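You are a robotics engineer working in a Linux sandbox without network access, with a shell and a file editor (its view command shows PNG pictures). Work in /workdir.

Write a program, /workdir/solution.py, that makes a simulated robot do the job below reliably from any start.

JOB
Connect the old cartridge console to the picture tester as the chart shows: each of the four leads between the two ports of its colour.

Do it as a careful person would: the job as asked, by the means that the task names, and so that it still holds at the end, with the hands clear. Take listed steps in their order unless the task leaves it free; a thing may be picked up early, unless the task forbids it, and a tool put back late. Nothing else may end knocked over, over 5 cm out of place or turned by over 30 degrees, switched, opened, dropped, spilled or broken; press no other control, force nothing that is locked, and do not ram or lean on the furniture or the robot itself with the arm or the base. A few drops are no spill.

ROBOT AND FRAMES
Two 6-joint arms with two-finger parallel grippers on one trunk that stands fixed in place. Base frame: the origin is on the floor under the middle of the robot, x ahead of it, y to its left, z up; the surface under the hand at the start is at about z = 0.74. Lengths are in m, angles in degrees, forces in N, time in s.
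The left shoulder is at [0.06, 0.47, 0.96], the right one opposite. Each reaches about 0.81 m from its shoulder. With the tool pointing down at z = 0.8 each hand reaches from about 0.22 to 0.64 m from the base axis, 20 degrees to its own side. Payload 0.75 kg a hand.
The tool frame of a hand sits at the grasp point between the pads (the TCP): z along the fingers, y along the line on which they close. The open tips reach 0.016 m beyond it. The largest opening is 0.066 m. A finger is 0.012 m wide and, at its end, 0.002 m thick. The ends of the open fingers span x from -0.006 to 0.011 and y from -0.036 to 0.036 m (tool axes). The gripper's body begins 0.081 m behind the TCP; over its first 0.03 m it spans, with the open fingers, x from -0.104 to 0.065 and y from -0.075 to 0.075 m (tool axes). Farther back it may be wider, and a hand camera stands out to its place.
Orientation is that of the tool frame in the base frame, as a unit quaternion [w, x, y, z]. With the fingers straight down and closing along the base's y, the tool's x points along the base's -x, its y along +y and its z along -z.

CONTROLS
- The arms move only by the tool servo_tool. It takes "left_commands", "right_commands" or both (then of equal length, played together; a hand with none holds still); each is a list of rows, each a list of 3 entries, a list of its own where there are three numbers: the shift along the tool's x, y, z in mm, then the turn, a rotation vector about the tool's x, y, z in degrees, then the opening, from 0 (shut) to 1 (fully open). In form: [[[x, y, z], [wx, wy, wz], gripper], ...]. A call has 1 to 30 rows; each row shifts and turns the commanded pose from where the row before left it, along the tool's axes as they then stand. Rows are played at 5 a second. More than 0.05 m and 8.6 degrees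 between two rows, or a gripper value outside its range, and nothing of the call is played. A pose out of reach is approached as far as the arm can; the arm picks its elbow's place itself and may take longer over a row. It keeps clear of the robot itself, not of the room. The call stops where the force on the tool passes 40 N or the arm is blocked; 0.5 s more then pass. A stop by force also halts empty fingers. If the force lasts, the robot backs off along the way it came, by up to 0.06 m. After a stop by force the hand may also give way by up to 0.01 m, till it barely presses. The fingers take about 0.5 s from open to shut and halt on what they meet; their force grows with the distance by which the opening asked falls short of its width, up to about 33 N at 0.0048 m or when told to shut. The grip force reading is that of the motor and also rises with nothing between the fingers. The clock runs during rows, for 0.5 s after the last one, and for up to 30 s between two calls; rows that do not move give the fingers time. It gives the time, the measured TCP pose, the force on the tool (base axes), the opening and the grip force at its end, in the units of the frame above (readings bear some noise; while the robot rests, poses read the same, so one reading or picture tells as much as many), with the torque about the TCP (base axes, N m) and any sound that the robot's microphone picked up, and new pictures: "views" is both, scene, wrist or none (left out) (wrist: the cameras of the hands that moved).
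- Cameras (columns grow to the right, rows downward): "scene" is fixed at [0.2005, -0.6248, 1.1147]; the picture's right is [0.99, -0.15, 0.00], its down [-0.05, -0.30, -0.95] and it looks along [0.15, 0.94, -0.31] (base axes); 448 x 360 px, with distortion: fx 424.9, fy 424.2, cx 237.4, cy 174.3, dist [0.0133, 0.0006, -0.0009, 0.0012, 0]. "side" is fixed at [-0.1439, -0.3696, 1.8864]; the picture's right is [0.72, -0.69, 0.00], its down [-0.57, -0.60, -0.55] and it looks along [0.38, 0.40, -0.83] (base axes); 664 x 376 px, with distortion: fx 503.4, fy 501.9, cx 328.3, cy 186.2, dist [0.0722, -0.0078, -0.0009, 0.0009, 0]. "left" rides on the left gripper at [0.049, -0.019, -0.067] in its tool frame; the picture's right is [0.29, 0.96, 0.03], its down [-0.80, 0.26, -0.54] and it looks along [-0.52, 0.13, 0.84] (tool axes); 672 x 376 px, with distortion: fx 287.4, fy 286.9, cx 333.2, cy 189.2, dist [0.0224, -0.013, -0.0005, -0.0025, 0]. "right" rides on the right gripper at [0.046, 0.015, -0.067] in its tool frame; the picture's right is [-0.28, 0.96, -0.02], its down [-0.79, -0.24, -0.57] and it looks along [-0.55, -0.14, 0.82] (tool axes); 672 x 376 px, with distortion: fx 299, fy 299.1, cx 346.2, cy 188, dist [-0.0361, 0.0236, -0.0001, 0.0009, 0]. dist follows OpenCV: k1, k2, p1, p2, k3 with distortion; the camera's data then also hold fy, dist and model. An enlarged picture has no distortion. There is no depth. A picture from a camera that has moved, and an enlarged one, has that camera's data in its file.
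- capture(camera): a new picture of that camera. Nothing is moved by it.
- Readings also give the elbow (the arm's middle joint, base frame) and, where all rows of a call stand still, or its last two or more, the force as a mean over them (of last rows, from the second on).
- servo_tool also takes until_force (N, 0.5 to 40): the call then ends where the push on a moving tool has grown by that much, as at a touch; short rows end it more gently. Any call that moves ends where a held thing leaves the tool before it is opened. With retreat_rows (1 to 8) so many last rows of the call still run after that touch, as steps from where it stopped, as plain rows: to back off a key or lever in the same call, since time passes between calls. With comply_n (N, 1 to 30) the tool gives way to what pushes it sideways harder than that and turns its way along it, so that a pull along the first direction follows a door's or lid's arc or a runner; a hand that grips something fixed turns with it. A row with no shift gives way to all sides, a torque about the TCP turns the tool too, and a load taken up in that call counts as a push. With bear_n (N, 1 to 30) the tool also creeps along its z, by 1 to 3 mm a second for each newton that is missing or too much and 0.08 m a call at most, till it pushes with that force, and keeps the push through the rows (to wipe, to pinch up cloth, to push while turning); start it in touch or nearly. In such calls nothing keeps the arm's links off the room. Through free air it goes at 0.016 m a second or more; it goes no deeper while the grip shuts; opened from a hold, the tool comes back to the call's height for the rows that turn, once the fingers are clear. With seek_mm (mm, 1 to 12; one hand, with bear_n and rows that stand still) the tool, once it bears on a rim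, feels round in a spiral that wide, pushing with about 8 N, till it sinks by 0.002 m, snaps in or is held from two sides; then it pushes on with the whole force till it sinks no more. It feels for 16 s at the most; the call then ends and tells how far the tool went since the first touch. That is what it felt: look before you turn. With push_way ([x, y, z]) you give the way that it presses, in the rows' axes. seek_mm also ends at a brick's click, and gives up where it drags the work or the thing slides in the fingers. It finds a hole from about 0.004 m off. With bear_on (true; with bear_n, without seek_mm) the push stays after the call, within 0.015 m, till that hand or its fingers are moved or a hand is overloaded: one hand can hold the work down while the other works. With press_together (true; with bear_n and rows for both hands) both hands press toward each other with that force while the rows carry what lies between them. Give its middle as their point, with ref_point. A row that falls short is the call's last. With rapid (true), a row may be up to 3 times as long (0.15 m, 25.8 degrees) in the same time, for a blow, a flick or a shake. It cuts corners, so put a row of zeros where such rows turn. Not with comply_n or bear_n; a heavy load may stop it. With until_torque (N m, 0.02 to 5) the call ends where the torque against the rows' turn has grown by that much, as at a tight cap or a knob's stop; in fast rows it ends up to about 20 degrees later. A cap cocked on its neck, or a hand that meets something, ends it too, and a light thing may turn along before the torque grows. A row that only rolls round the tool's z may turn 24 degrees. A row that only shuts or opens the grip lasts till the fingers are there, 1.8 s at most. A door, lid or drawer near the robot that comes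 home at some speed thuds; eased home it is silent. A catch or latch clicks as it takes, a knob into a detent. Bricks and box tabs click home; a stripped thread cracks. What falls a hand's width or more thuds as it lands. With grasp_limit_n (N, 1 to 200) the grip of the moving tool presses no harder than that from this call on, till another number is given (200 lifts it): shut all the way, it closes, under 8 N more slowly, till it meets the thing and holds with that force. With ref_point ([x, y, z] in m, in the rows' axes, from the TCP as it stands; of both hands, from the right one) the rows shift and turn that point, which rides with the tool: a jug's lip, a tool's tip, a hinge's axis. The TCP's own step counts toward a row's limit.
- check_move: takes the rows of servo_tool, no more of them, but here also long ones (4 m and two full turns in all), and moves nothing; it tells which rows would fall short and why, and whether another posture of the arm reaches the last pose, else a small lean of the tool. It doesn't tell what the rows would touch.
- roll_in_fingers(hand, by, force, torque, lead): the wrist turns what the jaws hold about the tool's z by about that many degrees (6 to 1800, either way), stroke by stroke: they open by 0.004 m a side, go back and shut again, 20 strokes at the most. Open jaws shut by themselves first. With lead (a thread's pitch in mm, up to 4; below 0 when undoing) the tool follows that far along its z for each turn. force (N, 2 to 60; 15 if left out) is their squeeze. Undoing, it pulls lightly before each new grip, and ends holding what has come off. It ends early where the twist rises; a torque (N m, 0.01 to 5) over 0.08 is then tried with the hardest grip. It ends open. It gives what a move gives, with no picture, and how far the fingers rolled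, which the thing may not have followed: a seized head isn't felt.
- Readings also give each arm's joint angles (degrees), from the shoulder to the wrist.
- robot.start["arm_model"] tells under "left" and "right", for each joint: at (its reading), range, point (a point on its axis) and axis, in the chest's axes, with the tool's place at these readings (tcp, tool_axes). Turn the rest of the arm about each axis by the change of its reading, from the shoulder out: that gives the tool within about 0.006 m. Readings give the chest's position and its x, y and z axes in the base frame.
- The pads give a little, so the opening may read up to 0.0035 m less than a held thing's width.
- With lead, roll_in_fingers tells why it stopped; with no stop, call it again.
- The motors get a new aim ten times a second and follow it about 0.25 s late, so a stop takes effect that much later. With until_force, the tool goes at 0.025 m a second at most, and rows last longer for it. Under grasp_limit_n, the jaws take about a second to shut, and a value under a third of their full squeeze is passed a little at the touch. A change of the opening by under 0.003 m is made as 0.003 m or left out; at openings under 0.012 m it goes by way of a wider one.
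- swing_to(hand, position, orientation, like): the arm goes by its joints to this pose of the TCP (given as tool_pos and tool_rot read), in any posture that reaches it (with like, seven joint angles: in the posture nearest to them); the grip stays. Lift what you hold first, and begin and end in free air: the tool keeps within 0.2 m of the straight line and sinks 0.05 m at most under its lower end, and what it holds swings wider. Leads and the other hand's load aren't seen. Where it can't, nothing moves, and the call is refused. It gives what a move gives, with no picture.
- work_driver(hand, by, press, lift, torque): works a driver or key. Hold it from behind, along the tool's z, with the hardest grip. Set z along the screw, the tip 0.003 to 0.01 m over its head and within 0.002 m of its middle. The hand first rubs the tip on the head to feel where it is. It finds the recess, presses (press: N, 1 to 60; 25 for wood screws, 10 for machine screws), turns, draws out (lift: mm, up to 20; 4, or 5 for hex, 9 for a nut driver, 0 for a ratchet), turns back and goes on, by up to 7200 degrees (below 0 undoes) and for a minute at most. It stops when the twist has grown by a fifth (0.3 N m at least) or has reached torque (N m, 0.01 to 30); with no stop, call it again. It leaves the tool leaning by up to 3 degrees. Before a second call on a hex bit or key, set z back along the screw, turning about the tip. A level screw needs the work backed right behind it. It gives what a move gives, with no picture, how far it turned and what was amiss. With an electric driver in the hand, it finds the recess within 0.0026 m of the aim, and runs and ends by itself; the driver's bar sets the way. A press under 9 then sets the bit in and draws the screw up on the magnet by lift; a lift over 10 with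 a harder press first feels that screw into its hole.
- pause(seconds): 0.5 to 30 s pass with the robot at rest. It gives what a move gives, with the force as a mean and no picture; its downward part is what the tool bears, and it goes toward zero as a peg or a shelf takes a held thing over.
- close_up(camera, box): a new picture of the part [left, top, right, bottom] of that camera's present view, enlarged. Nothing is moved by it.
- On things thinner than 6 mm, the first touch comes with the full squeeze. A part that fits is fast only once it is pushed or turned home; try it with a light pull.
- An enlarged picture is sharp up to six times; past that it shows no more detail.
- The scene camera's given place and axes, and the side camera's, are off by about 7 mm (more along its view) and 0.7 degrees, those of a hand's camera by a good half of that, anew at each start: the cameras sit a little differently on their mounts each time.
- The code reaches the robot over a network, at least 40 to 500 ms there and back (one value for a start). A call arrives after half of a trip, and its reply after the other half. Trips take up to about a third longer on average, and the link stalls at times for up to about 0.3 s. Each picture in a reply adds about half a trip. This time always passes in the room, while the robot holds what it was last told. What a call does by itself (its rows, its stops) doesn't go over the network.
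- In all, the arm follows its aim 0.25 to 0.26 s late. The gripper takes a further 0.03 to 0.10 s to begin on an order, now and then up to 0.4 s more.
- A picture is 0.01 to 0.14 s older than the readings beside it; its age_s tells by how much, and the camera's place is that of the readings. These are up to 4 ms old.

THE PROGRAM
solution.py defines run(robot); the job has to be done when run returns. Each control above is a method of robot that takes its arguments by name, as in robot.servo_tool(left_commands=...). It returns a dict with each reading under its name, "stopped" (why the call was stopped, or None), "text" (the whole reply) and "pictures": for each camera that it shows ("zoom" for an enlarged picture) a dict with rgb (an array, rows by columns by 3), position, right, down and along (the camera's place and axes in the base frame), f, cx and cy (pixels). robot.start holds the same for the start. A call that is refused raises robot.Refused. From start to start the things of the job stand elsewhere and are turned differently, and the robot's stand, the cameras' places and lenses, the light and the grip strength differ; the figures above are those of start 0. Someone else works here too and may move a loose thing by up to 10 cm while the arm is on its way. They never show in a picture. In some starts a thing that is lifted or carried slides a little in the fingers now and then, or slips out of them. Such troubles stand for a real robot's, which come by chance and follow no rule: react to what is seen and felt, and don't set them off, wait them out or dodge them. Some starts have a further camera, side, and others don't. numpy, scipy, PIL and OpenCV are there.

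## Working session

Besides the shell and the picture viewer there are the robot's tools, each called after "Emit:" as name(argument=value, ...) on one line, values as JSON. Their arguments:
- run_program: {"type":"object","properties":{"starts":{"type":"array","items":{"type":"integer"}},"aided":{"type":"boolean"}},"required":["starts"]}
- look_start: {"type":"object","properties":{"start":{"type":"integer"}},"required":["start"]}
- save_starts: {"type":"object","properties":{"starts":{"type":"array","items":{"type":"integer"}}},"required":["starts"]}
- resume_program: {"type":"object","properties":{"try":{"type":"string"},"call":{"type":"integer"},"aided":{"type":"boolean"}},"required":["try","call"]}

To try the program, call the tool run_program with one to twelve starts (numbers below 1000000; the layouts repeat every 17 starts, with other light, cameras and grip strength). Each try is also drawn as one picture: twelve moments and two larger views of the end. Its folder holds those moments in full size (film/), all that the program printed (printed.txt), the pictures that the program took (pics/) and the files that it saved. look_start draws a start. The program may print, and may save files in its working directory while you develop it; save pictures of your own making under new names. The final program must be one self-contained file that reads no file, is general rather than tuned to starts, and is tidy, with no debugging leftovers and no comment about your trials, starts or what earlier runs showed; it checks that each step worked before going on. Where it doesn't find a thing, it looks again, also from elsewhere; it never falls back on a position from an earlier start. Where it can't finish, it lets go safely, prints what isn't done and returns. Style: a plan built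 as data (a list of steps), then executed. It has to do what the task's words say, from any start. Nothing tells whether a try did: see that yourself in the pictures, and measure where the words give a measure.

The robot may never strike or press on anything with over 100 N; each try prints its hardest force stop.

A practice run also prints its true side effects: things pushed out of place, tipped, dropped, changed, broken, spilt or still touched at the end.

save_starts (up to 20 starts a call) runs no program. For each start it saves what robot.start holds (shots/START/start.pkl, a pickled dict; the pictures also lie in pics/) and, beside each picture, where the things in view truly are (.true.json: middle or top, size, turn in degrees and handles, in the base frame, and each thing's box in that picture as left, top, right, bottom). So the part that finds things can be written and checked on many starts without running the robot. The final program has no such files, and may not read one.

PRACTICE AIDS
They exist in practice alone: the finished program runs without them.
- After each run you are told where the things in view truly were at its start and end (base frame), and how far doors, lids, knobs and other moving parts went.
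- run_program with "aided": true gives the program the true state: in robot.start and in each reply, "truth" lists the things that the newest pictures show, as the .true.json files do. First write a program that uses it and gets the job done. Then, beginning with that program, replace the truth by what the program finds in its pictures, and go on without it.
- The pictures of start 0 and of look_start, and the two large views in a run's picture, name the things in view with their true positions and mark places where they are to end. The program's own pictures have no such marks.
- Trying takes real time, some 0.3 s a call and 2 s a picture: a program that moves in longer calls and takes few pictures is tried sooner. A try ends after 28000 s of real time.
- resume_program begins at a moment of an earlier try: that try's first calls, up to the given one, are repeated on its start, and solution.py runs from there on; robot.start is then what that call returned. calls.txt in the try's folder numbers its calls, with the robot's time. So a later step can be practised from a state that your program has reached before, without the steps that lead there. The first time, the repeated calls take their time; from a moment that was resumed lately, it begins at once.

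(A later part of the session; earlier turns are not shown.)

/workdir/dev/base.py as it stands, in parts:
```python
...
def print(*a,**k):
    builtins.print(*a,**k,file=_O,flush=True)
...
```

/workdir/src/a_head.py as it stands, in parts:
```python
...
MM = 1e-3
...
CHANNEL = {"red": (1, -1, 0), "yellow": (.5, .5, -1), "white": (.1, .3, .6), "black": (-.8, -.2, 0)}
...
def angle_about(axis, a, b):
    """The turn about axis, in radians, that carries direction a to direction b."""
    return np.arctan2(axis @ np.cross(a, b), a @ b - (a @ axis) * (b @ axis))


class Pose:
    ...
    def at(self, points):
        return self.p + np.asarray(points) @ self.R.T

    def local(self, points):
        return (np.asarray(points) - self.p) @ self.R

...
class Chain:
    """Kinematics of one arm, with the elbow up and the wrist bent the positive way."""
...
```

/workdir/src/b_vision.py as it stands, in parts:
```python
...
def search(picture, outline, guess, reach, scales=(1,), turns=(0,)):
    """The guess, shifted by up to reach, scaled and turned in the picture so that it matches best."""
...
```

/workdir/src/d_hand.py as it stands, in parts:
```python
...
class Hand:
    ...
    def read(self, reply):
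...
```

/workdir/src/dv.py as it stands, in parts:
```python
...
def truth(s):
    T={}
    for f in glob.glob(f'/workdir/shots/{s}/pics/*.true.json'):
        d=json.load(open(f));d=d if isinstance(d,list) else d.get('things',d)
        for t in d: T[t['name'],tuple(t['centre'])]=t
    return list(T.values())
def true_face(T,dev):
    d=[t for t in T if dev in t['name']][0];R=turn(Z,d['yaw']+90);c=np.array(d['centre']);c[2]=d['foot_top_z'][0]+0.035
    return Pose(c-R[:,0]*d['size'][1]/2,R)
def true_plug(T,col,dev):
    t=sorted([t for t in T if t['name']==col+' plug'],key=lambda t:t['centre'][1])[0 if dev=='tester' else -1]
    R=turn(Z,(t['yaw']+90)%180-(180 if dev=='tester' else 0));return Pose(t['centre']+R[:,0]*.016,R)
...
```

```bash
cd /workdir && cat src/spy.py src/dv.py dev/wrap.py dev/f4.py dev/f3.py; cat runs/024_start3/out.txt | head -60; ls runs | tail -12
```

```text
import builtins,traceback,time,os
_O=open('out.txt','w');LOG=[];TAG=[''];SPY=[None];os.makedirs('m',exist_ok=True)
def say(*a): builtins.print(*a,file=_O,flush=True)
class Spy:
    def __init__(s,r): s.r=r;s.start=r.start;s.Refused=r.Refused;s.truth=r.start.get('truth');s.n=0;s.t=0;SPY[0]=s
    def __getattr__(s,name):
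        def call(**k):
            res=getattr(s.r,name)(**k);s.n+=1;s.t=res.get('t',s.t);s.truth=res.get('truth',s.truth)
            if res.get('heard') or res.get('stopped'): say(f'   #{s.n} EVENT',name,res.get('heard'),res.get('stopped'))
            LOG.append(dict(name=name,args=k,res=res,tag=TAG[0],n=s.n));return res
        return call
    def dump(s): pickle.dump(dict(start=s.start,log=LOG,marks=MARKS,cases=CASES),open('log.pkl','wb'))
MARKS=[]
def mm(v,d=1): return '['+' '.join(f'{x*1000:.{d}f}' for x in v)+']'
def ff(v,d=1): return '['+' '.join(f'{x:.{d}f}' for x in v)+']'
def note(kind,st,*a):
    n=SPY[0].n;h=st.hand;o=[]
    def keep(ds): MARKS.append((n,TAG[0]+' '+kind,[{k:d[k] for k in('xy','good','visible')} for d in ds]))
    def tipinfo(col,panel=None,held=None):
        port=(panel or st.panel)@Pose(Y*PORTS[st.device][col]*MM);t=port.inverse()@h.pose@(held or st.held)@Pose(X*BARREL[col])
        return f'tip{mm(t.p)} ang{ff(np.degrees(t.R[1:,0]))} F{ff(h.force@port.R,0)}'
    if kind=='panel':
        o=[a[1] and mm(a[1].p,0)+ff(np.degrees(rotation_vector(a[1].R))),[(int(f.count),round(float(f.share),2)) for f in DBG['fits']]];keep([])
    elif kind in('survey','lying'):
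        fs=sorted(DBG['fits'],key=lambda f:-f[0]);keep([f[4] for f in fs[:1]])
        o=[a[2],a[1] and mm(a[1].p,0)+' %.0f'%np.degrees(angle_about(Z,X,a[1].R[:,0])),[(int(f[2]),round(float(f[3]),2)) for f in fs[:2]]]
    elif kind=='held':
        keep([DBG]);p=h.pose.inverse()@a[1].pose
        o=[mm(p.p),'tilt %.1f yaw %.1f'%(np.degrees(np.arcsin(p.R[2,0])),np.degrees(p.R[1,0])),a[1].count,round(a[1].share,2),tipinfo(a[2],held=p),'f%.0f'%a[0].f]
    elif kind=='port':
        keep([DBG]);o=['d'+mm(st.panel.local(a[1].pose.p)),a[1].count,round(a[1].share,2),tipinfo(a[2],panel=a[1].pose)]
    elif kind=='down':
        pl=st.lying[a[2]];o=['err'+mm((h.pose.p-a[0].p)@pl.R),'F'+ff(h.force,0),'toolz'+ff(np.degrees(np.arcsin(a[1].R[:2,2])),0),'flip' if a[1].R[0,0]<0 else '','room%.0f'%(st.clearance(a[0])*1000)]
    elif kind=='inspect': keep([DBG]);o=[a[2],mm(st.port(a[2]).local(a[1].pose.p)),a[1].count,round(a[1].share,2)]
    elif kind=='shut': o=[h.width]
    elif kind=='lay':
        P=a[1].at(np.array([[x,y,0] for x in np.linspace(-.04,.008,12) for y in(-.006,.006)]));keep([dict(xy=a[0].project(P),good=np.ones(24),visible=np.ones(24))])
        o=[mm(a[1].p,0),'%.0f'%np.degrees(angle_about(Z,X,a[1].R[:,0])),round(float(a[3]),3)]
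    elif a and isinstance(a[0],str): o=[tipinfo(a[0]),*a[1:]]
    else: o=a
    say(f'  #{n} {kind}',*o)
CASES=[]
def _rec(f):
    def g(pic,*a):
        r=f(pic,*a);enc=lambda x:('P',x.p,x.R) if isinstance(x,Pose) else x
        CASES.append(dict(f=f.__name__,n=SPY[0].n,cam=pic.camera.p,clear=cv2.imencode('.png',pic.clear.astype(np.uint8))[1],args=[enc(x) for x in a],res=enc(r),tag=TAG[0]));return r
    return g
find_plug=_rec(find_plug);find_panel=_rec(find_panel)
def restore(robot,run,n):
    """Stations as they were after call n of an earlier run."""
    D=pickle.load(open(f'/workdir/runs/{run}/log.pkl','rb'));robot.start=D['start'];L=D['log'][:n]
    S=[Station(robot,d) for d in HAND_FOR];S[0].other,S[1].other=S[1],S[0]
    for s in S:
        h=s.hand
        for l in L:
            a,r=l['args'],l['res']
            if 'left_tool_pos' in r: h.read(r)
            if a.get('hand')==h.side:
                w,*v=a['orientation'];h.aim=Pose(a['position'],Rotation.from_quat([*v,w]).as_matrix())
            for sh,sp,g in a.get(h.side+'_commands',[]) if l['name']=='servo_tool' else []:
                b=h.chain.joints(h.aim);h.aim=h.aim@Pose(np.array(sh)*MM,rotation(np.radians(sp)));h.opening=g;h.lag=np.clip(h.lag+h.chain.joints(h.aim)-b,-h.PLAY,h.PLAY)
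            if r.get('stopped') and (a.get('hand')==h.side or h.side+'_commands' in a): h.aim=h.pose
            if a.get('camera')==h.side and not h.mount.any():
                h.shoot=lambda:Picture(r['pictures']['zoom'],h.mount);h.calibrate();del h.shoot
        h.sounds=[]
        for c in D['cases']:
            if c['n']<=n and c['res'] and L[c['n']-1]['args']['camera']==h.side:
                if c['f']=='find_panel': s.panel=Pose(*c['res'][1:])
                else: s.lying[c['args'][0]]=Pose(*c['res'][1:]).level()
        s.seated={l['tag'].split()[1] for l in L if 'snap' in str(l['res'].get('heard')) and l['tag'].startswith(s.device)}
    return S
def tdev(robot,dev):
    t=[t for t in robot.truth or [] if dev in t['name']];return t and (t[0]['centre'],t[0]['yaw'],t[0]['tilt'])
import json,glob,pickle,sys
import numpy as np
np.set_printoptions(precision=4, suppress=True, linewidth=200)
def truth(s):
    T={}
    for f in glob.glob(f'/workdir/shots/{s}/pics/*.true.json'):
        d=json.load(open(f));d=d if isinstance(d,list) else d.get('things',d)
        for t in d: T[t['name'],tuple(t['centre'])]=t
    return list(T.values())
def true_face(T,dev):
    d=[t for t in T if dev in t['name']][0];R=turn(Z,d['yaw']+90);c=np.array(d['centre']);c[2]=d['foot_top_z'][0]+0.035
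    return Pose(c-R[:,0]*d['size'][1]/2,R)
def true_plug(T,col,dev):
    t=sorted([t for t in T if t['name']==col+' plug'],key=lambda t:t['centre'][1])[0 if dev=='tester' else -1]
    R=turn(Z,(t['yaw']+90)%180-(180 if dev=='tester' else 0));return Pose(t['centre']+R[:,0]*.016,R)
DBG={}
def bgr(pic): return cv2.cvtColor(pic.rgb.astype(np.uint8),cv2.COLOR_RGB2BGR)
def mark(im,d=None):
    d=d or DBG
    for (x,y),g,v in zip(d['xy'],d['good'],d['visible']):
        if v: cv2.circle(im,(int(x*16),int(y*16)),14,(0,255,0) if g else (255,0,255),-1,cv2.LINE_AA,4)
    return im
def sheet(ims,cols,w,out='a.png'):
    ims=[cv2.resize(i,(w,w*ims[0].shape[0]//ims[0].shape[1]),interpolation=cv2.INTER_AREA) for i in ims]
    while len(ims)%cols: ims.append(ims[0]*0)
    cv2.imwrite('/workdir/v/'+out,np.vstack([np.hstack(ims[i:i+cols]) for i in range(0,len(ims),cols)]))
def label(im,t): cv2.putText(im,t,(4,18),0,.6,(0,255,0),2);return im
def toolpose(r,h):
    w,*v=r[h+'_tool_rot'];return Pose(r[h+'_tool_pos'],Rotation.from_quat([*v,w]).as_matrix())
def looks(pat,rx):
    import re
    for d in sorted(glob.glob('/workdir/runs/'+pat)):
        D=pickle.load(open(d+'/log.pkl','rb'));last=D['start'];s=int(d.split('start')[1])
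        T=[];[T.append(t) for l in [dict(res=last)]+D['log'] for t in l['res'].get('truth') or [] if t not in T]
        for l in D['log']:
            if 'left_tool_pos' in l['res']: last=l['res']
            if l['name']=='close_up' and re.search(rx,l['tag']+' #%d'%l['n']):
                h=l['args']['camera'];yield dict(s=s,h=h,tag=l['tag'],n=l['n'],shot=l['res']['pictures']['zoom'],tool=toolpose(last,h),w=last[h+'_gripper_width'],T=T,l=l)
def cases(pat,f,ns=None):
    dec=lambda x:Pose(x[1],x[2]) if isinstance(x,tuple) and len(x)==3 and isinstance(x[0],str) else x
    for d in sorted(glob.glob('/workdir/runs/'+pat)):
        D=pickle.load(open(d+'/log.pkl','rb'))
        for c in D['cases']:
            if c['f']==f and (ns is None or c['n'] in ns):
                l=D['log'][c['n']-1];pic=Picture(l['res']['pictures']['zoom'],np.zeros(3));pic.camera.p=c['cam'];pic.clear=cv2.imdecode(c['clear'],0).astype(np.float32)
                yield d.split('start')[1],c['n'],pic,[dec(x) for x in c['args']],dec(c['res'])
_run=run
def run(robot):
    robot=Spy(robot);t=time.process_time()
    try: _run(robot)
    except Exception: say('CRASH',traceback.format_exc())
    finally: say('END cpu %.0f'%(time.process_time()-t));robot.dump()
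def run(robot):
  robot=Spy(robot)
  try:
    s=restore(robot,'023_start3',57)[1];h=s.hand;c='black';s.held=grip_pose(35).inverse();s.held.p=np.array([9.8,.7,25.1])*MM
    s.see_held(c,2*MM);s.see_port(c);tip=s.tip(c);R=s.panel.level().R;idle=R@[-1,0,1]
    for i,deg in enumerate([12,-24,24,-24,24,-24,24,-24]):
        for k in range(2):
            e=(R@[7,0,0]-(idle-h.force))@R;h.press(tip.p,R@(e*.7))
        note('push',s,c)
        T=h.aim@tip;h.play([T@Pose(R=turn(X,deg*(j+1)/6))@tip.inverse() for j in range(6)]);note(f'twist {deg}',s,c)
        s.see_held(c,1*MM);s.see_port(c);say(tdev(robot,'console'))
        if h.heard('snap'): break
  except Exception: say(traceback.format_exc())
  finally: robot.dump()
def push_home(s,c,idle):
    h=s.hand;robot=SPY[0];tip=s.tip(c);R=s.panel.level().R;say(tdev(robot,s.device))
    for f,d in [(6,3),(6,6),(7,8),(8,9),(9,10),(10,10),(11,10),(12,10),(13,10),(14,10),(15,11),(16,12),(17,13),(18,14),(19,15),(20,16),(21,16),(22,16)]:
        e=(R@[f,0,-d]-(idle-h.force))@R;h.press(tip.p,R@(e*[.7,.3,.7]));note(f'push {f} {d}',s,c)
        if h.heard('snap') or s.offset(c)[0]>.013: break
        if f%3==0: s.see_held(c,1*MM)
    h.look();say(tdev(robot,s.device))
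Station.push_home=push_home
def run(robot):
  robot=Spy(robot)
  try:
    S=[Station(robot,d) for d in HAND_FOR];S[0].other,S[1].other=S[1],S[0]
    for s in S: s.hand.park()
    s=S[1];s.seek_panel();S[0].panel=true_face(robot.start['truth'],'tester')
    for c in ('black',):
        TAG[0]=s.device+' '+c;say('==',TAG[0])
        try: s.connect(c)
        except Setback as e: say('SETBACK',e)
  except Exception: say(traceback.format_exc())
  finally: robot.dump()
  #1 held [10.3 0.9 25.1] tilt 34.5 yaw -0.2 43 0.98 tip[-0.5 -0.4 4.7] ang[0.1 0.6] F[-7 1 -1] f1348
  #2 port d[-2.5 -0.3 4.7] 101 0.96 tip[1.8 -0.2 -0.2] ang[0.2 0.2] F[-7 1 -1]
  #4 push tip[6.1 3.5 -0.3] ang[0.7 0.3] F[-5 -2 -0]
  #5 twist 12 tip[9.1 8.5 -0.4] ang[1.5 0.2] F[-5 -0 1]
  #6 held [10.0 1.0 25.0] tilt 34.5 yaw 0.1 39 0.93 tip[8.9 8.3 -0.6] ang[1.1 0.1] F[-5 -0 1] f1461
  #7 port d[-0.5 10.2 6.0] 39 0.4 tip[9.5 -1.9 -6.6] ang[1.0 0.2] F[-6 -0 1]
Traceback (most recent call last):
  File "solution.py", line 1150, in run
    s.see_held(c,1*MM);s.see_port(c);say(tdev(robot,'console'))
                       ~~~~~~~~~~^^^
  File "solution.py", line 746, in see_port
    raise Setback("the port is not where it was")
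<run_path>.Setback: the port is not where it was

019_start2
019_start3
019_start9
020_start1
021_start0
021_start2
021_start3
022_start3
023_start1
023_start11
023_start3
024_start3
```

View /workdir/start0/pics/000_side.png

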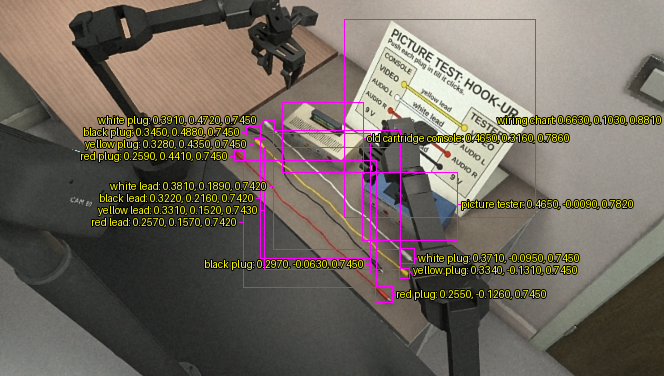

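```bash
cd /workdir && cat lib.py sheet.py rep.py; grep -h -B3 "EVENT servo_tool snap" runs/02*/out.txt | cut -c1-110 | head -80; python3 -c "
exec(open('lib.py').read())
for t in truth(0):
    if 'lead' not in t['name'] and 'plug' not in t['name']: print(t)
"
```

```text
import os
for f in ('a_head','b_vision','c_find','d_hand','dv'):
    if os.path.exists(f'/workdir/src/{f}.py'): exec(compile(open(f'/workdir/src/{f}.py').read(),f'/workdir/src/{f}.py','exec'))
import sys,pickle,glob,re,cv2,numpy as np
# usage: sheet.py out cols width tagregex runglob...
out,cols,w,rx=sys.argv[1],int(sys.argv[2]),int(sys.argv[3]),sys.argv[4]
ims=[]
for g in sys.argv[5:]:
  for d in sorted(glob.glob('runs/'+g)):
    D=pickle.load(open(d+'/log.pkl','rb'))
    for l in D['log']:
        ms=[m for m in D.get('marks',[]) if m[0]==l['n']];tag=(ms[0][1] if ms else l['tag'])+' #%d'%l['n']
        if l['name']=='close_up' and re.search(rx,tag):
            im=cv2.cvtColor(l['res']['pictures']['zoom']['rgb'],cv2.COLOR_RGB2BGR)
            for m in ms:
              for k in m[2]:
                for (x,y),gd,v in zip(k['xy'],k['good'],k['visible']):
                    if v: cv2.circle(im,(int(x*16),int(y*16)),14,(0,255,0) if gd else (255,0,255),-1,cv2.LINE_AA,4)
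            im=cv2.resize(im,(w,w*378//672),interpolation=cv2.INTER_AREA)
            cv2.putText(im,d.split('start')[1]+' '+tag,(3,12),0,.4,(0,255,0),1);ims.append(im)
print(len(ims));ims=ims[:24]
while len(ims)%cols: ims.append(ims[0]*0)
cv2.imwrite('v/'+out,np.vstack([np.hstack(ims[i:i+cols]) for i in range(0,len(ims),cols)]))
import sys,glob,re
for g in sys.argv[1:]:
  for d in sorted(glob.glob(f'/workdir/runs/{g}*'),key=lambda d:int(d.split('start')[1])):
    print('#####',d.split('/')[-1]);txt=open(d+'/out.txt').read()
    for b in txt.split('== ')[1:]:
        L=b.split('\n');o=[]
        for i,l in enumerate(L):
            if ' lay ' in l: o.append('aside')
            if ' shut ' in l and not 0.0088<float(l.split()[-1])<0.0106: o.append('w'+l.split()[-1])
            if ' roll ' in l: o.append('T'+re.search(r'tilt (\S+)',L[i-1]).group(1)[:-2])
            if 'SETBACK' in l or 'CRASH' in l: o.append(l.strip()[:110])
            if 'EVENT' in l and 'snap None' not in l: o.append(l.strip()[:90])
        n=b.count(' feel ')//2
        if n>1: o.append('feel%d'%n)
        p=[l for l in L if ' push ' in l]
        if p: m=re.search(r'push (\S+) tip\[(\S+).*F(\[.*\])',p[-1]);o.append('p%s/%s'%m.group(1,2))
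        if 'inspect' in L[0]: o+=[' '.join(re.search(r'inspect (\w)\w+ \[(\S+).*\] (\d+)',l).groups()) for l in L[1:] if ' inspect ' in l]
        if o: print('',L[0][0]+L[0].split()[1][:3],*o,end=' |')
    print(txt[txt.rfind('END'):].strip(),txt[txt.find('CRASH'):][:900] if 'CRASH' in txt else '')
  #73 push 15 tip[4.0 0.3 -1.1] ang[-0.1 0.2] F[-20 -5 7]
  #74 push 17 tip[4.0 0.2 -1.1] ang[-0.5 0.2] F[-16 -0 2]
  #75 push 18 tip[4.7 0.2 -1.0] ang[0.2 0.3] F[-17 -4 4]
   #76 EVENT servo_tool snap None
--
  #139 push 14 tip[5.9 -0.4 -0.9] ang[0.6 0.0] F[-17 -1 2]
  #140 push 15 tip[6.1 -0.4 -1.0] ang[0.5 0.0] F[-16 -1 3]
  #141 push 17 tip[7.3 -0.5 -1.1] ang[0.8 0.1] F[-17 -2 4]
   #142 EVENT servo_tool snap None
--
  #485 push 12 tip[3.2 -0.1 -0.6] ang[0.5 0.6] F[-11 1 -1]
  #486 push 13 tip[4.1 0.0 -0.6] ang[0.3 0.8] F[-13 -2 -1]
  #487 push 14 tip[5.6 0.1 -0.6] ang[0.6 0.9] F[-11 1 -3]
   #488 EVENT servo_tool snap None
--
  #694 push 14 tip[3.8 0.7 -0.9] ang[1.0 0.6] F[-12 1 -2]
  #695 push 15 tip[4.7 1.0 -1.1] ang[1.2 0.6] F[-13 2 -2]
  #696 push 17 tip[5.7 1.0 -1.1] ang[1.4 0.8] F[-14 1 -1]
   #697 EVENT servo_tool snap None
--
  #516 push 12 tip[3.6 0.3 0.3] ang[0.4 0.3] F[-10 1 -3]
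  #517 push 13 tip[5.2 0.2 0.4] ang[0.7 0.3] F[-11 -1 -2]
  #518 push 14 tip[9.0 1.8 1.1] ang[1.4 0.6] F[-10 3 -6]
   #519 EVENT servo_tool snap None
--
  #857 push 18 tip[5.1 -0.5 -0.7] ang[-1.6 0.4] F[-17 0 3]
  #858 push 19 tip[5.8 -0.9 -0.8] ang[-1.8 0.4] F[-19 1 5]
  #859 push 20 tip[7.8 -0.8 -0.7] ang[-2.2 0.3] F[-18 -1 2]
   #860 EVENT servo_tool snap None
--
  #1021 push 11 tip[3.9 -0.4 -0.4] ang[0.3 -0.5] F[-12 -1 1]
  #1022 push 12 tip[4.0 -0.4 -0.4] ang[0.3 -0.5] F[-11 -1 -0]
  #1023 push 13 tip[5.1 -0.2 -0.8] ang[0.4 -0.5] F[-9 -1 -0]
   #1024 EVENT servo_tool snap None
--
  #1401 push 13 tip[4.5 0.2 -0.8] ang[-0.7 0.6] F[-15 2 -0]
  #1402 push 14 tip[5.3 0.2 -1.0] ang[-1.0 0.8] F[-16 1 1]
  #1403 push 15 tip[5.8 0.2 -1.0] ang[-1.3 0.7] F[-16 1 1]
   #1404 EVENT servo_tool snap None
--
  #1617 push 15 tip[5.1 -0.3 -0.1] ang[1.3 -0.7] F[-15 0 3]
  #1618 push 17 tip[5.8 -0.5 -0.1] ang[1.2 -0.5] F[-16 -0 1]
  #1619 push 18 tip[7.7 -0.3 -0.1] ang[1.6 -0.4] F[-13 0 1]
   #1620 EVENT servo_tool snap None
--
  #133 push 14 tip[5.0 -0.6 -0.2] ang[-0.5 0.1] F[-13 1 -1]
  #134 push 15 tip[5.8 -1.1 -0.1] ang[-0.6 0.2] F[-15 -0 2]
  #135 push 17 tip[6.1 -1.2 -0.3] ang[-0.7 0.1] F[-18 5 3]
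   #136 EVENT servo_tool snap None
--
  #326 push 9 tip[4.9 -0.3 -0.5] ang[-0.6 0.1] F[-9 2 3]
  #327 push 11 tip[6.3 0.0 -0.7] ang[-0.7 0.1] F[-10 -3 -2]
  #328 push 12 tip[6.7 0.1 -0.7] ang[-0.8 0.1] F[-11 1 1]
   #329 EVENT servo_tool snap None
--
  #420 push 14 tip[3.8 0.4 -0.7] ang[-0.2 -0.1] F[-14 -4 1]
  #421 push 15 tip[4.1 0.4 -0.7] ang[-0.1 -0.2] F[-15 0 1]
  #422 push 17 tip[5.2 0.6 -0.6] ang[0.2 -0.0] F[-14 -1 -1]
   #423 EVENT servo_tool snap None
--
  #514 push 18 tip[4.1 0.1 -0.6] ang[-0.2 0.3] F[-19 -1 3]
  #515 push 19 tip[4.4 0.1 -0.6] ang[-0.2 0.4] F[-21 -3 5]
  #516 push 20 tip[4.7 0.1 -1.0] ang[0.0 0.2] F[-20 -2 6]
   #517 EVENT servo_tool snap None
--
  #774 push 9 tip[5.6 0.3 -1.0] ang[-0.3 -0.3] F[-10 -2 -1]
  #775 push 11 tip[6.6 0.4 -0.9] ang[-0.0 -0.2] F[-10 -0 -2]
  #776 push 12 tip[7.4 0.4 -0.8] ang[0.4 -0.3] F[-10 -1 -2]
   #777 EVENT servo_tool snap None
{'name': 'picture tester', 'centre': [0.465, -0.009, 0.782], 'size': [0.215, 0.103, 0.083], 'yaw': -83.0, 'tilt': 0, 'foot_top_z': [0.74, 0.823], 'box': [-18, -8, 152, 123]}
{'name': 'old cartridge console', 'centre': [0.465, 0.316, 0.786], 'size': [0.215, 0.103, 0.092], 'yaw': -82.0, 'tilt': 0, 'foot_top_z': [0.74, 0.832], 'box': [213, 77, 398, 194]}
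{'name': 'wiring chart', 'centre': [0.663, 0.103, 0.881], 'size': [0.445, 0.204, 0.281], 'yaw': -91.0, 'tilt': 0, 'foot_top_z': [0.74, 1.021], 'box': [-18, 97, 298, 385]}
```

```bash
cd /workdir && grep -n "panel" runs/021_start0/out.txt | head -12; grep -n "panel" runs/021_start2/out.txt | head -12
```

```text
4:  #9 panel [432 -7 776][1.3 -0.2 7.7] [(257, 0.97), (257, 0.97), (257, 0.97), (257, 0.97)]
5:  #12 panel [421 -18 776][0.3 -1.3 6.3] [(204, 0.99), (205, 1.0), (204, 0.99), (204, 0.99)]
7:  #20 panel [426 307 781][1.2 -1.6 7.0] [(264, 1.0), (264, 1.0), (264, 1.0), (264, 1.0)]
8:  #22 panel [423 305 776][1.3 -0.6 6.5] [(228, 0.96), (228, 0.96), (228, 0.96), (228, 0.96)]
43:  #95 panel [417 -22 774][-2.0 0.1 5.9] [(189, 0.99), (189, 0.99), (189, 0.99), (79, 0.42)]
119:  #252 panel [413 -30 772][-0.8 0.3 11.7] [(143, 0.99), (84, 0.4), (60, 0.28), (44, 0.22)]
141:  #304 panel [418 -26 769][-0.6 -0.2 11.7] [(237, 0.9), (237, 0.9), (237, 0.9), (237, 0.9)]
210:  #456 panel [417 -43 772][-0.9 -0.5 16.4] [(228, 0.97), (227, 0.97), (228, 0.97), (227, 0.97)]
252:  #536 panel [421 310 774][1.9 -0.8 6.5] [(241, 0.97), (242, 0.98), (241, 0.97), (241, 0.97)]
318:  #674 panel [417 -44 773][-1.5 -1.1 16.2] [(231, 0.88), (232, 0.88), (232, 0.88), (231, 0.88)]
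363:  #763 panel [426 322 778][2.5 -0.5 1.5] [(220, 0.99), (220, 0.99), (220, 0.99), (71, 0.27)]
418:  #886 panel [428 317 778][2.1 -1.3 3.6] [(264, 1.0), (264, 1.0), (264, 1.0), (264, 1.0)]
4:  #10 panel [440 -240 747][1.5 3.1 -24.7] [(237, 1.0), (237, 1.0), (237, 1.0), (58, 0.22)]
5:  #12 panel [445 -234 759][2.8 2.3 -24.8] [(245, 0.93), (245, 0.93), (244, 0.92), (244, 0.92)]
7:  #20 panel [475 18 753][-0.5 1.3 -18.1] [(264, 1.0), (264, 1.0), (264, 1.0), (264, 1.0)]
8:  #23 panel [470 20 763][-0.1 1.1 -18.1] [(191, 0.99), (191, 0.99), (191, 0.99), (107, 0.46)]
28:  #56 panel [471 18 768][-0.7 0.8 -18.5] [(257, 0.97), (256, 0.97), (256, 0.97), (255, 0.97)]
85:  #191 panel [480 24 768][-0.8 0.8 -22.6] [(262, 0.99), (262, 0.99), (262, 0.99), (262, 0.99)]
141:  #319 panel [489 35 767][-1.2 0.8 -29.4] [(259, 0.98), (258, 0.98), (259, 0.98), (259, 0.98)]
178:  #401 panel [438 -228 759][2.2 3.6 -24.6] [(210, 0.97), (211, 0.98), (211, 0.98), (66, 0.25)]
218:  #487 panel [436 -227 755][2.3 3.0 -24.1] [(254, 0.96), (254, 0.96), (254, 0.96), (254, 0.96)]
250:  #545 panel [502 42 767][-0.7 0.6 -34.3] [(259, 0.98), (259, 0.98), (259, 0.98), (259, 0.98)]
308:  #672 panel [503 32 767][-0.7 0.5 -29.4] [(260, 0.98), (260, 0.98), (260, 0.98), (260, 0.98)]
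396:  #889 panel [441 -226 758][2.3 2.5 -25.8] [(213, 0.81), (213, 0.81), (209, 0.79), (54, 0.2)]
```

```bash
cd /workdir && python3 sheet.py a.png 2 672 '#(9|12|20|22)$' '021_start0'; python3 - <<'E'
import cv2,numpy as np
a=cv2.imread('/workdir/v/a.png');b=cv2.imread('/workdir/shots/0/pics/000_left.png');c=cv2.imread('/workdir/shots/0/pics/000_right.png')
cv2.imwrite('/workdir/v/a.png',np.vstack([a,np.hstack([c,b])]))
E
```

```text
4
```

View /workdir/v/a.png

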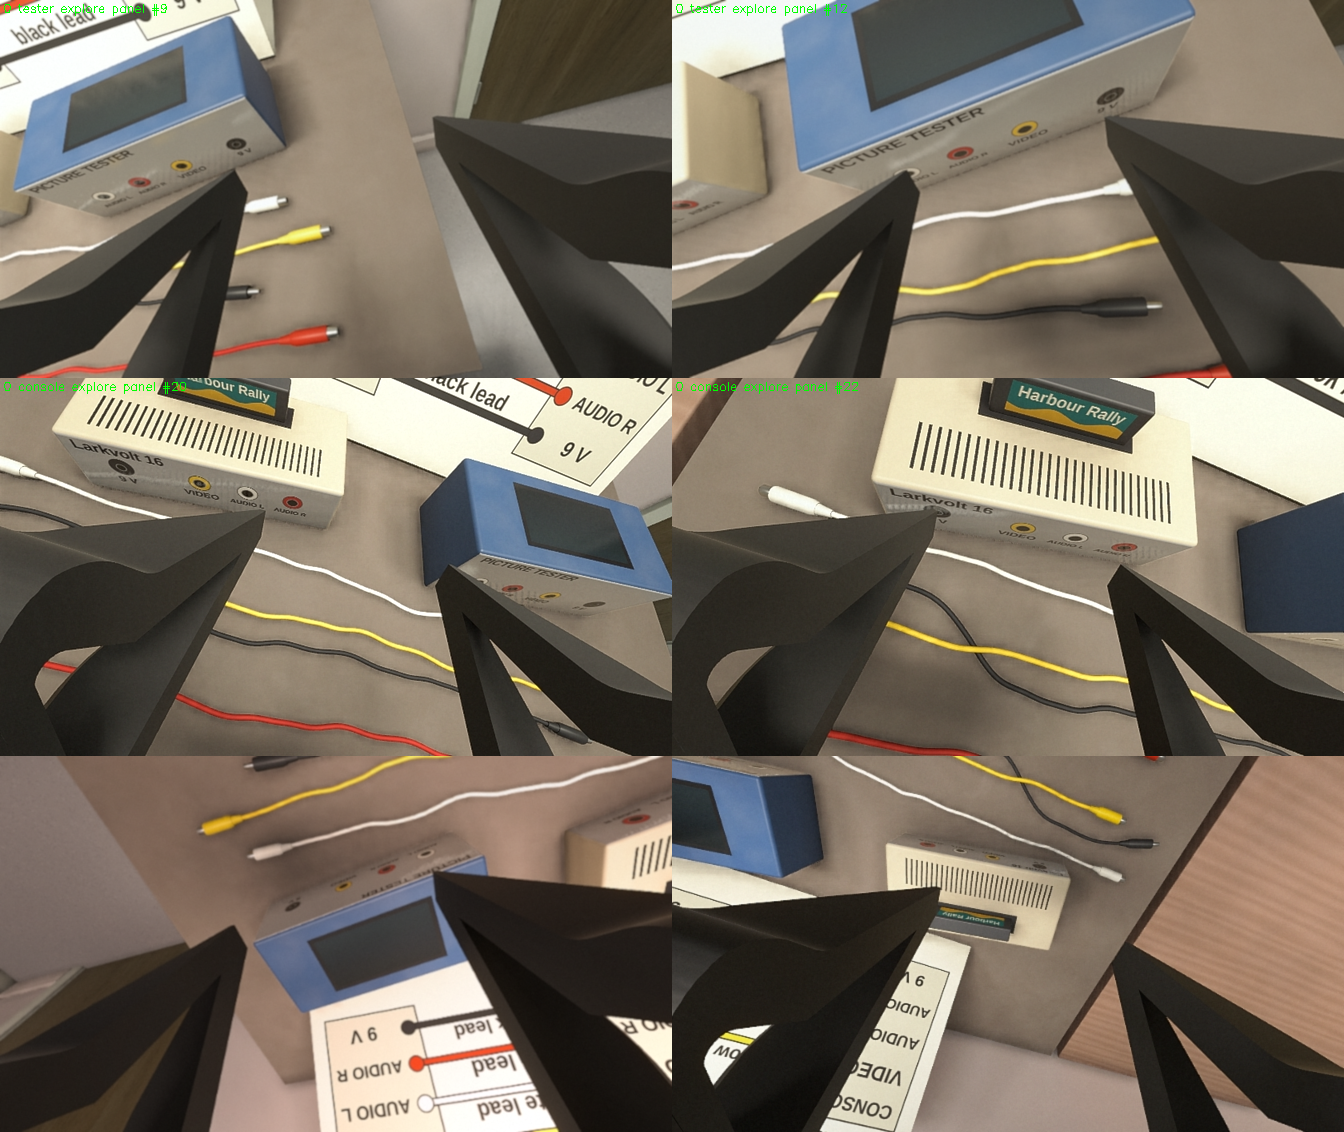

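```bash
cd /workdir && ls shots | tr '\n' ' '; cat > t6.py <<'E'
exec(open('lib.py').read())
for s in range(17):
    st=pickle.load(open(f'shots/{s}/start.pkl','rb'));T=truth(s);o=[]
    for dev,side in(('console','right'),('tester','left')):
        ch=Chain(st['arm_model'][side],np.array(st['chest position']));P=true_face(T,dev);sg=-1 if dev=='console' else 1
        base=ch.zero[2][0]
        d=P.at(np.array([30,sg*75,0])*MM)-base;d2=P.at(np.array([40,0,0])*MM)-base
        pl=[P.local(true_plug(T,c,dev).p)[:2]*1000 for c in CHANNEL]
        o.append('%s %4.0f %4.0f yaw%4.0f  corner %.0f mid %.0f hd %3.0f  plugs x%4.0f..%4.0f y%4.0f..%4.0f'%(dev[0],*P.p[:2]*1000,np.degrees(angle_about(Z,X,P.R[:,0])),np.linalg.norm(d[:2])*1000,np.linalg.norm(d2[:2])*1000,np.degrees(angle_about(Z,P.R[:,0],d)),*np.sort(np.array(pl)[:,0])[[0,-1]],*np.sort(np.array(pl)[:,1])[[0,-1]]))
    C=[t for t in T if 'chart' in t['name']][0]
    print('%2d'%s,' | '.join(o),'ch',C['centre'][:2],C['yaw'])
print(ch.zero[0].p,ch.zero[1],ch.zero[2],np.degrees(ch.limits))
E
python3 t6.py
```

```text
0 1 10 11 12 13 14 15 16 17 2 20 26 3 30 4 43 47 5 6 60 7 8 9 900011  0 c  414  309 yaw   8  corner 811 mid 878 hd  53  plugs x-133..   3 y 153.. 203 | t  414  -15 yaw   7  corner 553 mid 621 hd -54  plugs x-173.. -55 y-121.. -49 ch [0.663, 0.103] -91.0Traceback (most recent call last):
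  File "/workdir/t6.py", line 10, in <module>
    C=[t for t in T if 'chart' in t['name']][0]
      ~~~~~~~~~~~~~~~~~~~~~~~~~~~~~~~~~~~~~~^^^
IndexError: list index out of range
```

```bash
cd /workdir && sed -i "s/    C=\[t for t in T if 'chart' in t\['name'\]\]\[0\]/    C=([t for t in T if 'chart' in t['name']]+[dict(centre=[0,0],yaw=0)])[0]/" t6.py && python3 t6.py
```

```text
 0 c  414  309 yaw   8  corner 811 mid 878 hd  53  plugs x-133..   3 y 153.. 203 | t  414  -15 yaw   7  corner 553 mid 621 hd -54  plugs x-173.. -55 y-121.. -49 ch [0.663, 0.103] -91.0
 1 c  495  244 yaw   3  corner 794 mid 859 hd  51  plugs x-120..   3 y  89.. 235 | t  484  -71 yaw   1  corner 649 mid 712 hd -47  plugs x-181.. -64 y-189.. -46 ch [0, 0] 0
 2 c  475   18 yaw -18  corner 585 mid 657 hd  62  plugs x-159.. -92 y  91.. 215 | t  451 -227 yaw -21  corner 778 mid 830 hd -34  plugs x-134.. -15 y-255..-145 ch [0.713, -0.116] -95.0
 3 c  408   53 yaw  -2  corner 584 mid 650 hd  52  plugs x-158.. -28 y 135.. 234 | t  395 -201 yaw   7  corner 692 mid 765 hd -66  plugs x-190.. -61 y-198.. -84 ch [0.642, -0.02] -93.0
 4 c  471  174 yaw   1  corner 721 mid 787 hd  51  plugs x-190.. -59 y  81.. 205 | t  472  -99 yaw  13  corner 647 mid 719 hd -62  plugs x-195.. -42 y-207.. -82 ch [0.711, 0.049] -86.0
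 5 c  426  123 yaw  -6  corner 645 mid 715 hd  59  plugs x-196.. -55 y  74.. 204 | t  444 -138 yaw   0  corner 675 mid 741 hd -52  plugs x-181.. -41 y-248..-128 ch [0.667, -0.025] -89.0
 6 c  442  291 yaw   5  corner 805 mid 872 hd  54  plugs x-166.. -43 y  50.. 138 | t  486  -17 yaw   6  corner 607 mid 671 hd -48  plugs x-182.. -61 y-235..-148 ch [0, 0] 0
 7 c  461  159 yaw   3  corner 706 mid 770 hd  49  plugs x-191..  -4 y  82.. 211 | t  449 -116 yaw   3  corner 656 mid 724 hd -54  plugs x-171.. -11 y-235..-104 ch [0.706, 0.009] -87.0
 8 c  469  234 yaw -11  corner 756 mid 829 hd  67  plugs x-185.. -81 y 108.. 226 | t  465  -29 yaw  -9  corner 620 mid 673 hd -35  plugs x-156.. -26 y-220..-107 ch [0.712, 0.101] -91.0
 9 c  415  116 yaw  -5  corner 634 mid 703 hd  58  plugs x-171.. -36 y  87.. 143 | t  382 -160 yaw  -5  corner 664 mid 730 hd -52  plugs x-177.. -12 y-234..-179 ch [0.643, -0.063] -95.0
10 c  468  240 yaw   1  corner 772 mid 840 hd  54  plugs x-120.. -36 y 124.. 213 | t  434  -42 yaw  -7  corner 604 mid 662 hd -40  plugs x-144.. -38 y-197..-107 ch [0.694, 0.074] -92.0
11 c  467  179 yaw  -5  corner 716 mid 786 hd  58  plugs x-173.. -22 y 127.. 261 | t  460 -116 yaw  23  corner 643 mid 718 hd -75  plugs x-197..-100 y-105..  27 ch [0.713, 0.091] -96.0
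12 c  436  196 yaw   9  corner 728 mid 790 hd  46  plugs x-161..   7 y 100.. 226 | t  456  -41 yaw   4  corner 605 mid 670 hd -50  plugs x-183.. -26 y-264..-146 ch [0.691, 0.082] -87.0
13 c  421  136 yaw -23  corner 636 mid 712 hd  79  plugs x-194.. -47 y  49.. 168 | t  391 -142 yaw  -9  corner 658 mid 721 hd -47  plugs x-126.. -36 y-221..-107 ch [0.661, -0.004] -94.0
14 c  464  205 yaw   9  corner 752 mid 813 hd  45  plugs x-156.. -18 y 116.. 180 | t  434  -60 yaw   0  corner 608 mid 673 hd -48  plugs x-123.. -51 y-233..-168 ch [0.691, -0.019] -96.0
15 c  436  220 yaw -10  corner 726 mid 799 hd  67  plugs x-182.. -67 y  80.. 109 | t  447  -71 yaw   4  corner 620 mid 686 hd -52  plugs x-187..  -5 y-197..-174 ch [0.699, 0.057] -87.0
16 c  418  164 yaw   7  corner 689 mid 753 hd  48  plugs x-163.. -15 y 126.. 174 | t  438 -143 yaw   0  corner 675 mid 742 hd -53  plugs x-152.. -34 y-181..-121 ch [0.671, 0.037] -83.0
[0.1195 0.4699 1.7597] [[ 0.      0.     -1.    ]
 [-0.      1.      0.    ]
 [-0.      1.     -0.    ]
 [-0.      0.0001 -1.    ]
 [-0.0001  1.      0.0001]
 [ 0.0001  0.0001 -1.    ]] [[0.06   0.4699 0.9119]
 [0.06   0.4699 0.96  ]
 [0.1196 0.4699 1.26  ]
 [0.1195 0.4699 1.46  ]
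 [0.1195 0.4699 1.56  ]
 [0.1195 0.4699 1.6648]] [[-175.  175.]
 [-104.   70.]
 [   2.  178.]
 [-175.  175.]
 [-105.  126.]
 [-175.  175.]]
```

```bash
cd /workdir && for r in 023_start3 022_start3 023_start11; do echo "## $r"; grep -E "adv|feel|push|^\(|EVENT|SETBACK" runs/$r/out.txt | cut -c1-75 | head -24; done; python3 - <<'E'
import re,glob
for d in sorted(glob.glob('/workdir/runs/02[01]*'))+sorted(glob.glob('/workdir/runs/019*')):
    print(d[-12:])
    for b in open(d+'/out.txt').read().split('== ')[1:]:
        L=b.split('\n');p=[re.search(r'tip\[(\S+).*F\[(\S+)',l).groups() for l in L if ' push ' in l and 'tip[' in l];a=[re.search(r'F\[(\S+)',l).group(1) for l in L if ' adv ' in l]
        if p: print('  ',L[0].split(' t=')[0],'idle',a[-1:],' '.join(f'{t}/{-int(f)}' for t,f in p[1::2]),'SNAP' if 'snap' in b.replace('not snap','') else '')
E
```

```text
## 023_start3
  #53 adv tip[0.5 -1.0 0.6] ang[0.2 0.1] F[-0 0 1]
  #54 feel tip[1.2 0.1 0.1] ang[0.2 0.1] F[-3 2 2]
  #55 feel tip[2.1 0.5 -0.5] ang[0.2 -0.0] F[-7 1 -1]
([0.458, 0.051, 0.787], -92.0, 0)
  #58 push 6 3 tip[2.4 0.0 -0.8] ang[0.5 0.2] F[-7 -2 5]
  #60 push 6 6 tip[2.4 0.2 -1.2] ang[0.0 0.2] F[-4 1 7]
  #62 push 7 8 tip[2.4 -0.0 -1.1] ang[-0.1 -0.0] F[-5 -1 7]
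  #63 push 8 9 tip[2.6 0.0 -1.8] ang[-0.2 -0.0] F[-7 -2 9]
  #64 push 9 10 tip[2.2 0.1 -2.4] ang[-0.1 -0.0] F[-8 -2 9]
  #66 push 10 10 tip[2.6 0.1 -1.2] ang[-0.3 3.3] F[-9 -1 8]
  #67 push 11 10 tip[2.6 0.3 -2.4] ang[-0.9 3.1] F[-8 -4 9]
  #68 push 12 10 tip[2.5 0.1 -3.1] ang[-0.9 2.9] F[-9 -2 8]
  #70 push 13 10 tip[3.0 0.4 -3.5] ang[-1.5 8.1] F[-10 -2 7]
  #71 push 14 10 tip[3.4 0.4 -5.0] ang[-1.5 7.8] F[-11 -5 7]
  #72 push 15 11 tip[4.9 1.9 -6.1] ang[-1.8 7.9] F[-10 -4 9]
  #74 push 16 12 tip[13.4 11.8 -10.0] ang[-0.9 7.7] F[-5 -4 2]
([0.459, 0.058, 0.787], -100.0, 0)
## 022_start3
## 023_start11
  #45 adv tip[-2.2 0.2 -1.4] ang[0.1 -1.1] F[-3 0 3]
  #46 adv tip[-0.3 -0.3 -0.6] ang[0.2 -0.6] F[-0 1 -1]
  #47 feel tip[1.0 0.3 -0.3] ang[0.3 -0.6] F[-4 1 -1]
  #48 feel tip[1.0 0.2 -0.4] ang[0.1 -0.7] F[-6 1 -2]
([0.518, 0.175, 0.786], -95.0, 0)
  #51 push 6 3 tip[2.9 1.4 0.7] ang[0.2 -0.5] F[-3 -0 -5]
  #53 push 6 6 tip[2.9 2.0 -0.6] ang[-0.2 -1.8] F[-5 -1 1]
  #55 push 7 8 tip[3.4 2.5 -0.8] ang[-0.4 -2.2] F[-4 -0 3]
  #56 push 8 9 tip[3.7 2.1 -1.4] ang[-0.4 -2.1] F[-7 -2 6]
  #57 push 9 10 tip[3.7 2.2 -1.4] ang[-0.3 -2.1] F[-9 0 8]
  #59 push 10 10 tip[3.5 1.9 -1.6] ang[-0.4 -2.1] F[-9 -1 8]
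  #60 push 11 10 tip[3.6 1.7 -2.0] ang[-0.6 -2.3] F[-11 1 8]
  #61 push 12 10 tip[3.5 1.8 -2.4] ang[-0.8 -2.4] F[-12 1 7]
  #63 push 13 10 tip[3.7 1.9 -1.8] ang[-0.7 -1.6] F[-15 1 9]
  #64 push 14 10 tip[3.7 1.9 -1.8] ang[-0.7 -1.6] F[-15 1 8]
  #65 push 15 11 tip[3.6 2.1 -2.3] ang[-0.7 -1.7] F[-10 1 7]
  #67 push 16 12 tip[3.8 2.2 -2.8] ang[-0.9 0.2] F[-13 -0 8]
  #68 push 17 13 tip[5.0 3.4 -3.6] ang[-1.5 0.0] F[-12 -2 5]
  #69 push 18 14 tip[7.6 5.1 -5.5] ang[-1.8 0.1] F[-11 -2 6]
  #71 push 19 15 tip[8.7 6.1 -3.6] ang[-3.7 3.6] F[-10 -3 5]
  #72 push 20 16 tip[10.0 7.0 -5.5] ang[-4.0 3.8] F[-8 -4 4]
  #73 push 21 16 tip[13.9 10.3 -8.2] ang[-3.8 3.6] F[-8 -5 3]
([0.52, 0.179, 0.786], -101.0, 0)
s/020_start1
   tester yellow idle ['-3'] 1.9/11 1.9/13 2.9/15 4.0/20 4.7/17 SNAP
   tester black idle ['-4'] 3.1/8 4.3/12 5.7/14 6.1/16 11.2/15 SNAP
s/021_start0
   tester white idle ['-3'] 1.9/10 3.4/9 4.8/11 6.6/15 
   tester black idle ['-3'] 1.6/10 3.7/12 12.5/12 
   tester yellow idle ['-3'] 1.8/10 2.7/8 4.1/13 7.9/12 SNAP
   console yellow idle ['-1'] 1.5/10 1.6/10 2.8/12 4.0/14 6.3/17 8.8/18 
   tester red idle ['-1'] 2.4/8 2.8/10 3.9/12 4.7/13 7.2/15 SNAP
   console red idle ['-2'] 3.5/6 4.3/8 7.8/7 12.9/8 
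   console red idle ['-2'] 3.3/9 5.8/6 9.8/9 
   console black idle ['-2'] 2.3/8 4.0/10 11.0/8 
   console yellow idle ['-2'] 1.7/10 2.1/10 2.6/12 3.4/15 3.6/18 4.3/20 11.7/19 
   console red idle ['-2'] 2.7/8 3.7/9 5.6/12 11.1/7 
s/021_start2
   console yellow idle ['-5'] 2.0/10 3.5/10 8.1/14 
   console yellow idle ['-4'] 1.5/9 2.2/10 4.0/13 8.5/12 13.9/9 
   console black idle ['-2'] 2.2/5 5.2/4 7.2/9 9.8/9 13.9/9 
   tester white idle ['-0'] 1.6/8 1.7/10 5.2/11 10.2/12 SNAP
   console white idle ['-6'] 2.9/13 3.4/13 6.4/13 8.4/16 11.8/16 
   console white idle ['-4'] 1.4/10 1.6/12 2.7/15 3.7/12 5.1/17 7.8/18 SNAP
   tester red idle ['-1'] 1.8/9 2.1/11 3.3/13 4.5/16 22.1/8 
   tester yellow idle ['-2'] 1.6/8 3.9/12 5.1/9 SNAP
   console yellow idle ['-6'] 1.6/11 3.1/12 4.5/15 5.8/16 SNAP
   console black idle ['-4'] 1.7/11 3.2/11 8.4/9 11.7/12 12.7/21 13.1/18 
   console black idle ['-3'] 1.9/7 3.8/10 4.5/10 5.1/15 7.7/13 SNAP
s/021_start3
   console white idle ['-2'] 1.9/9 2.0/11 3.8/14 5.8/15 8.9/15 SNAP
   console black idle ['-2'] 2.2/10 2.4/11 6.9/9 11.8/15 
   console yellow idle ['-2'] 3.7/9 6.3/10 8.3/12 SNAP
   tester yellow idle ['-1'] 2.7/9 3.1/10 3.8/14 4.1/15 7.4/14 SNAP
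   tester red idle ['-2'] 1.4/11 1.9/11 2.9/14 3.5/17 4.1/19 4.7/20 SNAP
   console red idle ['-2'] 1.5/10 2.3/12 2.4/13 11.0/12 23.8/8 
   tester black idle ['-3'] 5.3/9 6.6/10 9.4/11 SNAP
   tester white idle ['-2'] 1.4/10 1.6/13 1.6/14 2.8/15 5.6/17 10.2/19 
   tester white idle ['-2'] 1.3/10 1.4/11 2.8/13 3.5/17 5.4/18 8.4/20 
/019_start11
/019_start13
/019_start17
s/019_start2
s/019_start3
s/019_start9
```

```bash
cd /workdir && ls runs/021_start2; python3 - <<'E'
import pickle
for r in ('021_start0','021_start2','021_start3'):
    D=pickle.load(open(f'/workdir/runs/{r}/log.pkl','rb'));last={}
    print(r)
    for l in [dict(res=D['start'],n=0)]+D['log']:
        for t in l['res'].get('truth') or []:
            if 'plug' in t['name'] or 'lead' in t['name']: continue
            v=(t['centre'][:2],t['yaw'],t['tilt'])
            if last.get(t['name'],[0])[-1]!=v: last.setdefault(t['name'],[]).append(v)
    for k,v in last.items(): print('  ',k,v[0],v[-1],len(v))
E
cat runs/021_start2/*.txt | grep -i -E "side eff|chart" | head
```

```text
calls.txt
film
film.png
log.pkl
m
out.txt
pics
printed.txt
solution.py
021_start0Traceback (most recent call last):
  File "<stdin>", line 8, in <module>
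KeyError: 'yaw'
```

```bash
cd /workdir && ls runs/021_start2/film | head -30; python3 - <<'E'
import cv2,glob,numpy as np
f=sorted(glob.glob('/workdir/runs/021_start2/film/*'))
print([ (x.split('/')[-1],cv2.imread(x).shape) for x in f[-3:]])
E
```

```text
00_0s.png
01_45s.png
02_97s.png
03_150s.png
04_236s.png
05_362s.png
06_552s.png
07_679s.png
08_837s.png
09_1031s.png
10_1267s.png
11_1546s.png
[('09_1031s.png', (400, 640, 3)), ('10_1267s.png', (400, 640, 3)), ('11_1546s.png', (400, 640, 3))]
```

```bash
cd /workdir && python3 - <<'E'
import pickle
for r in ('021_start0','021_start2','021_start3'):
    D=pickle.load(open(f'/workdir/runs/{r}/log.pkl','rb'));last={}
    print(r)
    for l in [dict(res=D['start'],n=0)]+D['log']:
        for t in l['res'].get('truth') or []:
            if 'plug' in t['name'] or 'lead' in t['name']: continue
            v=(t['centre'][:2],t.get('yaw'),t.get('tilt'))
            if last.get(t['name'],[0])[-1]!=v: last.setdefault(t['name'],[]).append(v)
    for k,v in last.items(): print('  ',k,v[0],v[-1],len(v))
E
```

```text
021_start0
   picture tester ([0.465, -0.009], -83.0, 0) ([0.461, -0.022], -73.0, 0) 17
   old cartridge console ([0.465, 0.316], -82.0, 0) ([0.388, 0.359], -110.0, 10) 49
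   wiring chart ([0.663, 0.103], -91.0, 0) ([0.663, 0.103], -91.0, 0) 1
   light switch rocker ([0.766, -0.284], None, None) ([0.766, -0.284], None, None) 1
021_start2
   old cartridge console ([0.523, 0.002], -108.0, 0) ([0.559, 0.003], -122.0, 0) 40
   picture tester ([0.498, -0.245], -111.0, 0) ([0.481, -0.283], -93.0, 0) 7
   wiring chart ([0.713, -0.116], -95.0, 0) ([0.725, -0.121], -98.0, 0) 13
   carton leaflet ([0.6, -0.091], -9.0, 0) ([0.6, -0.091], -9.0, 0) 1
   video board leaflet ([0.561, -0.334], -7.0, 0) ([0.561, -0.334], -7.0, 0) 1
   light switch rocker ([0.755, -0.567], None, None) ([0.755, -0.567], None, None) 1
021_start3
   old cartridge console ([0.458, 0.137], -83.0, 0) ([0.469, 0.173], -85.0, 0) 13
   picture tester ([0.461, -0.164], -90.0, 0) ([0.454, -0.172], -82.0, 0) 12
   wiring chart ([0.648, -0.137], -93.0, 0) ([0.648, -0.137], -93.0, 0) 1
   carton leaflet ([0.518, -0.053], -5.0, 0) ([0.518, -0.053], -5.0, 0) 1
   video board leaflet ([0.512, -0.277], -3.0, 0) ([0.512, -0.277], -3.0, 0) 1
```

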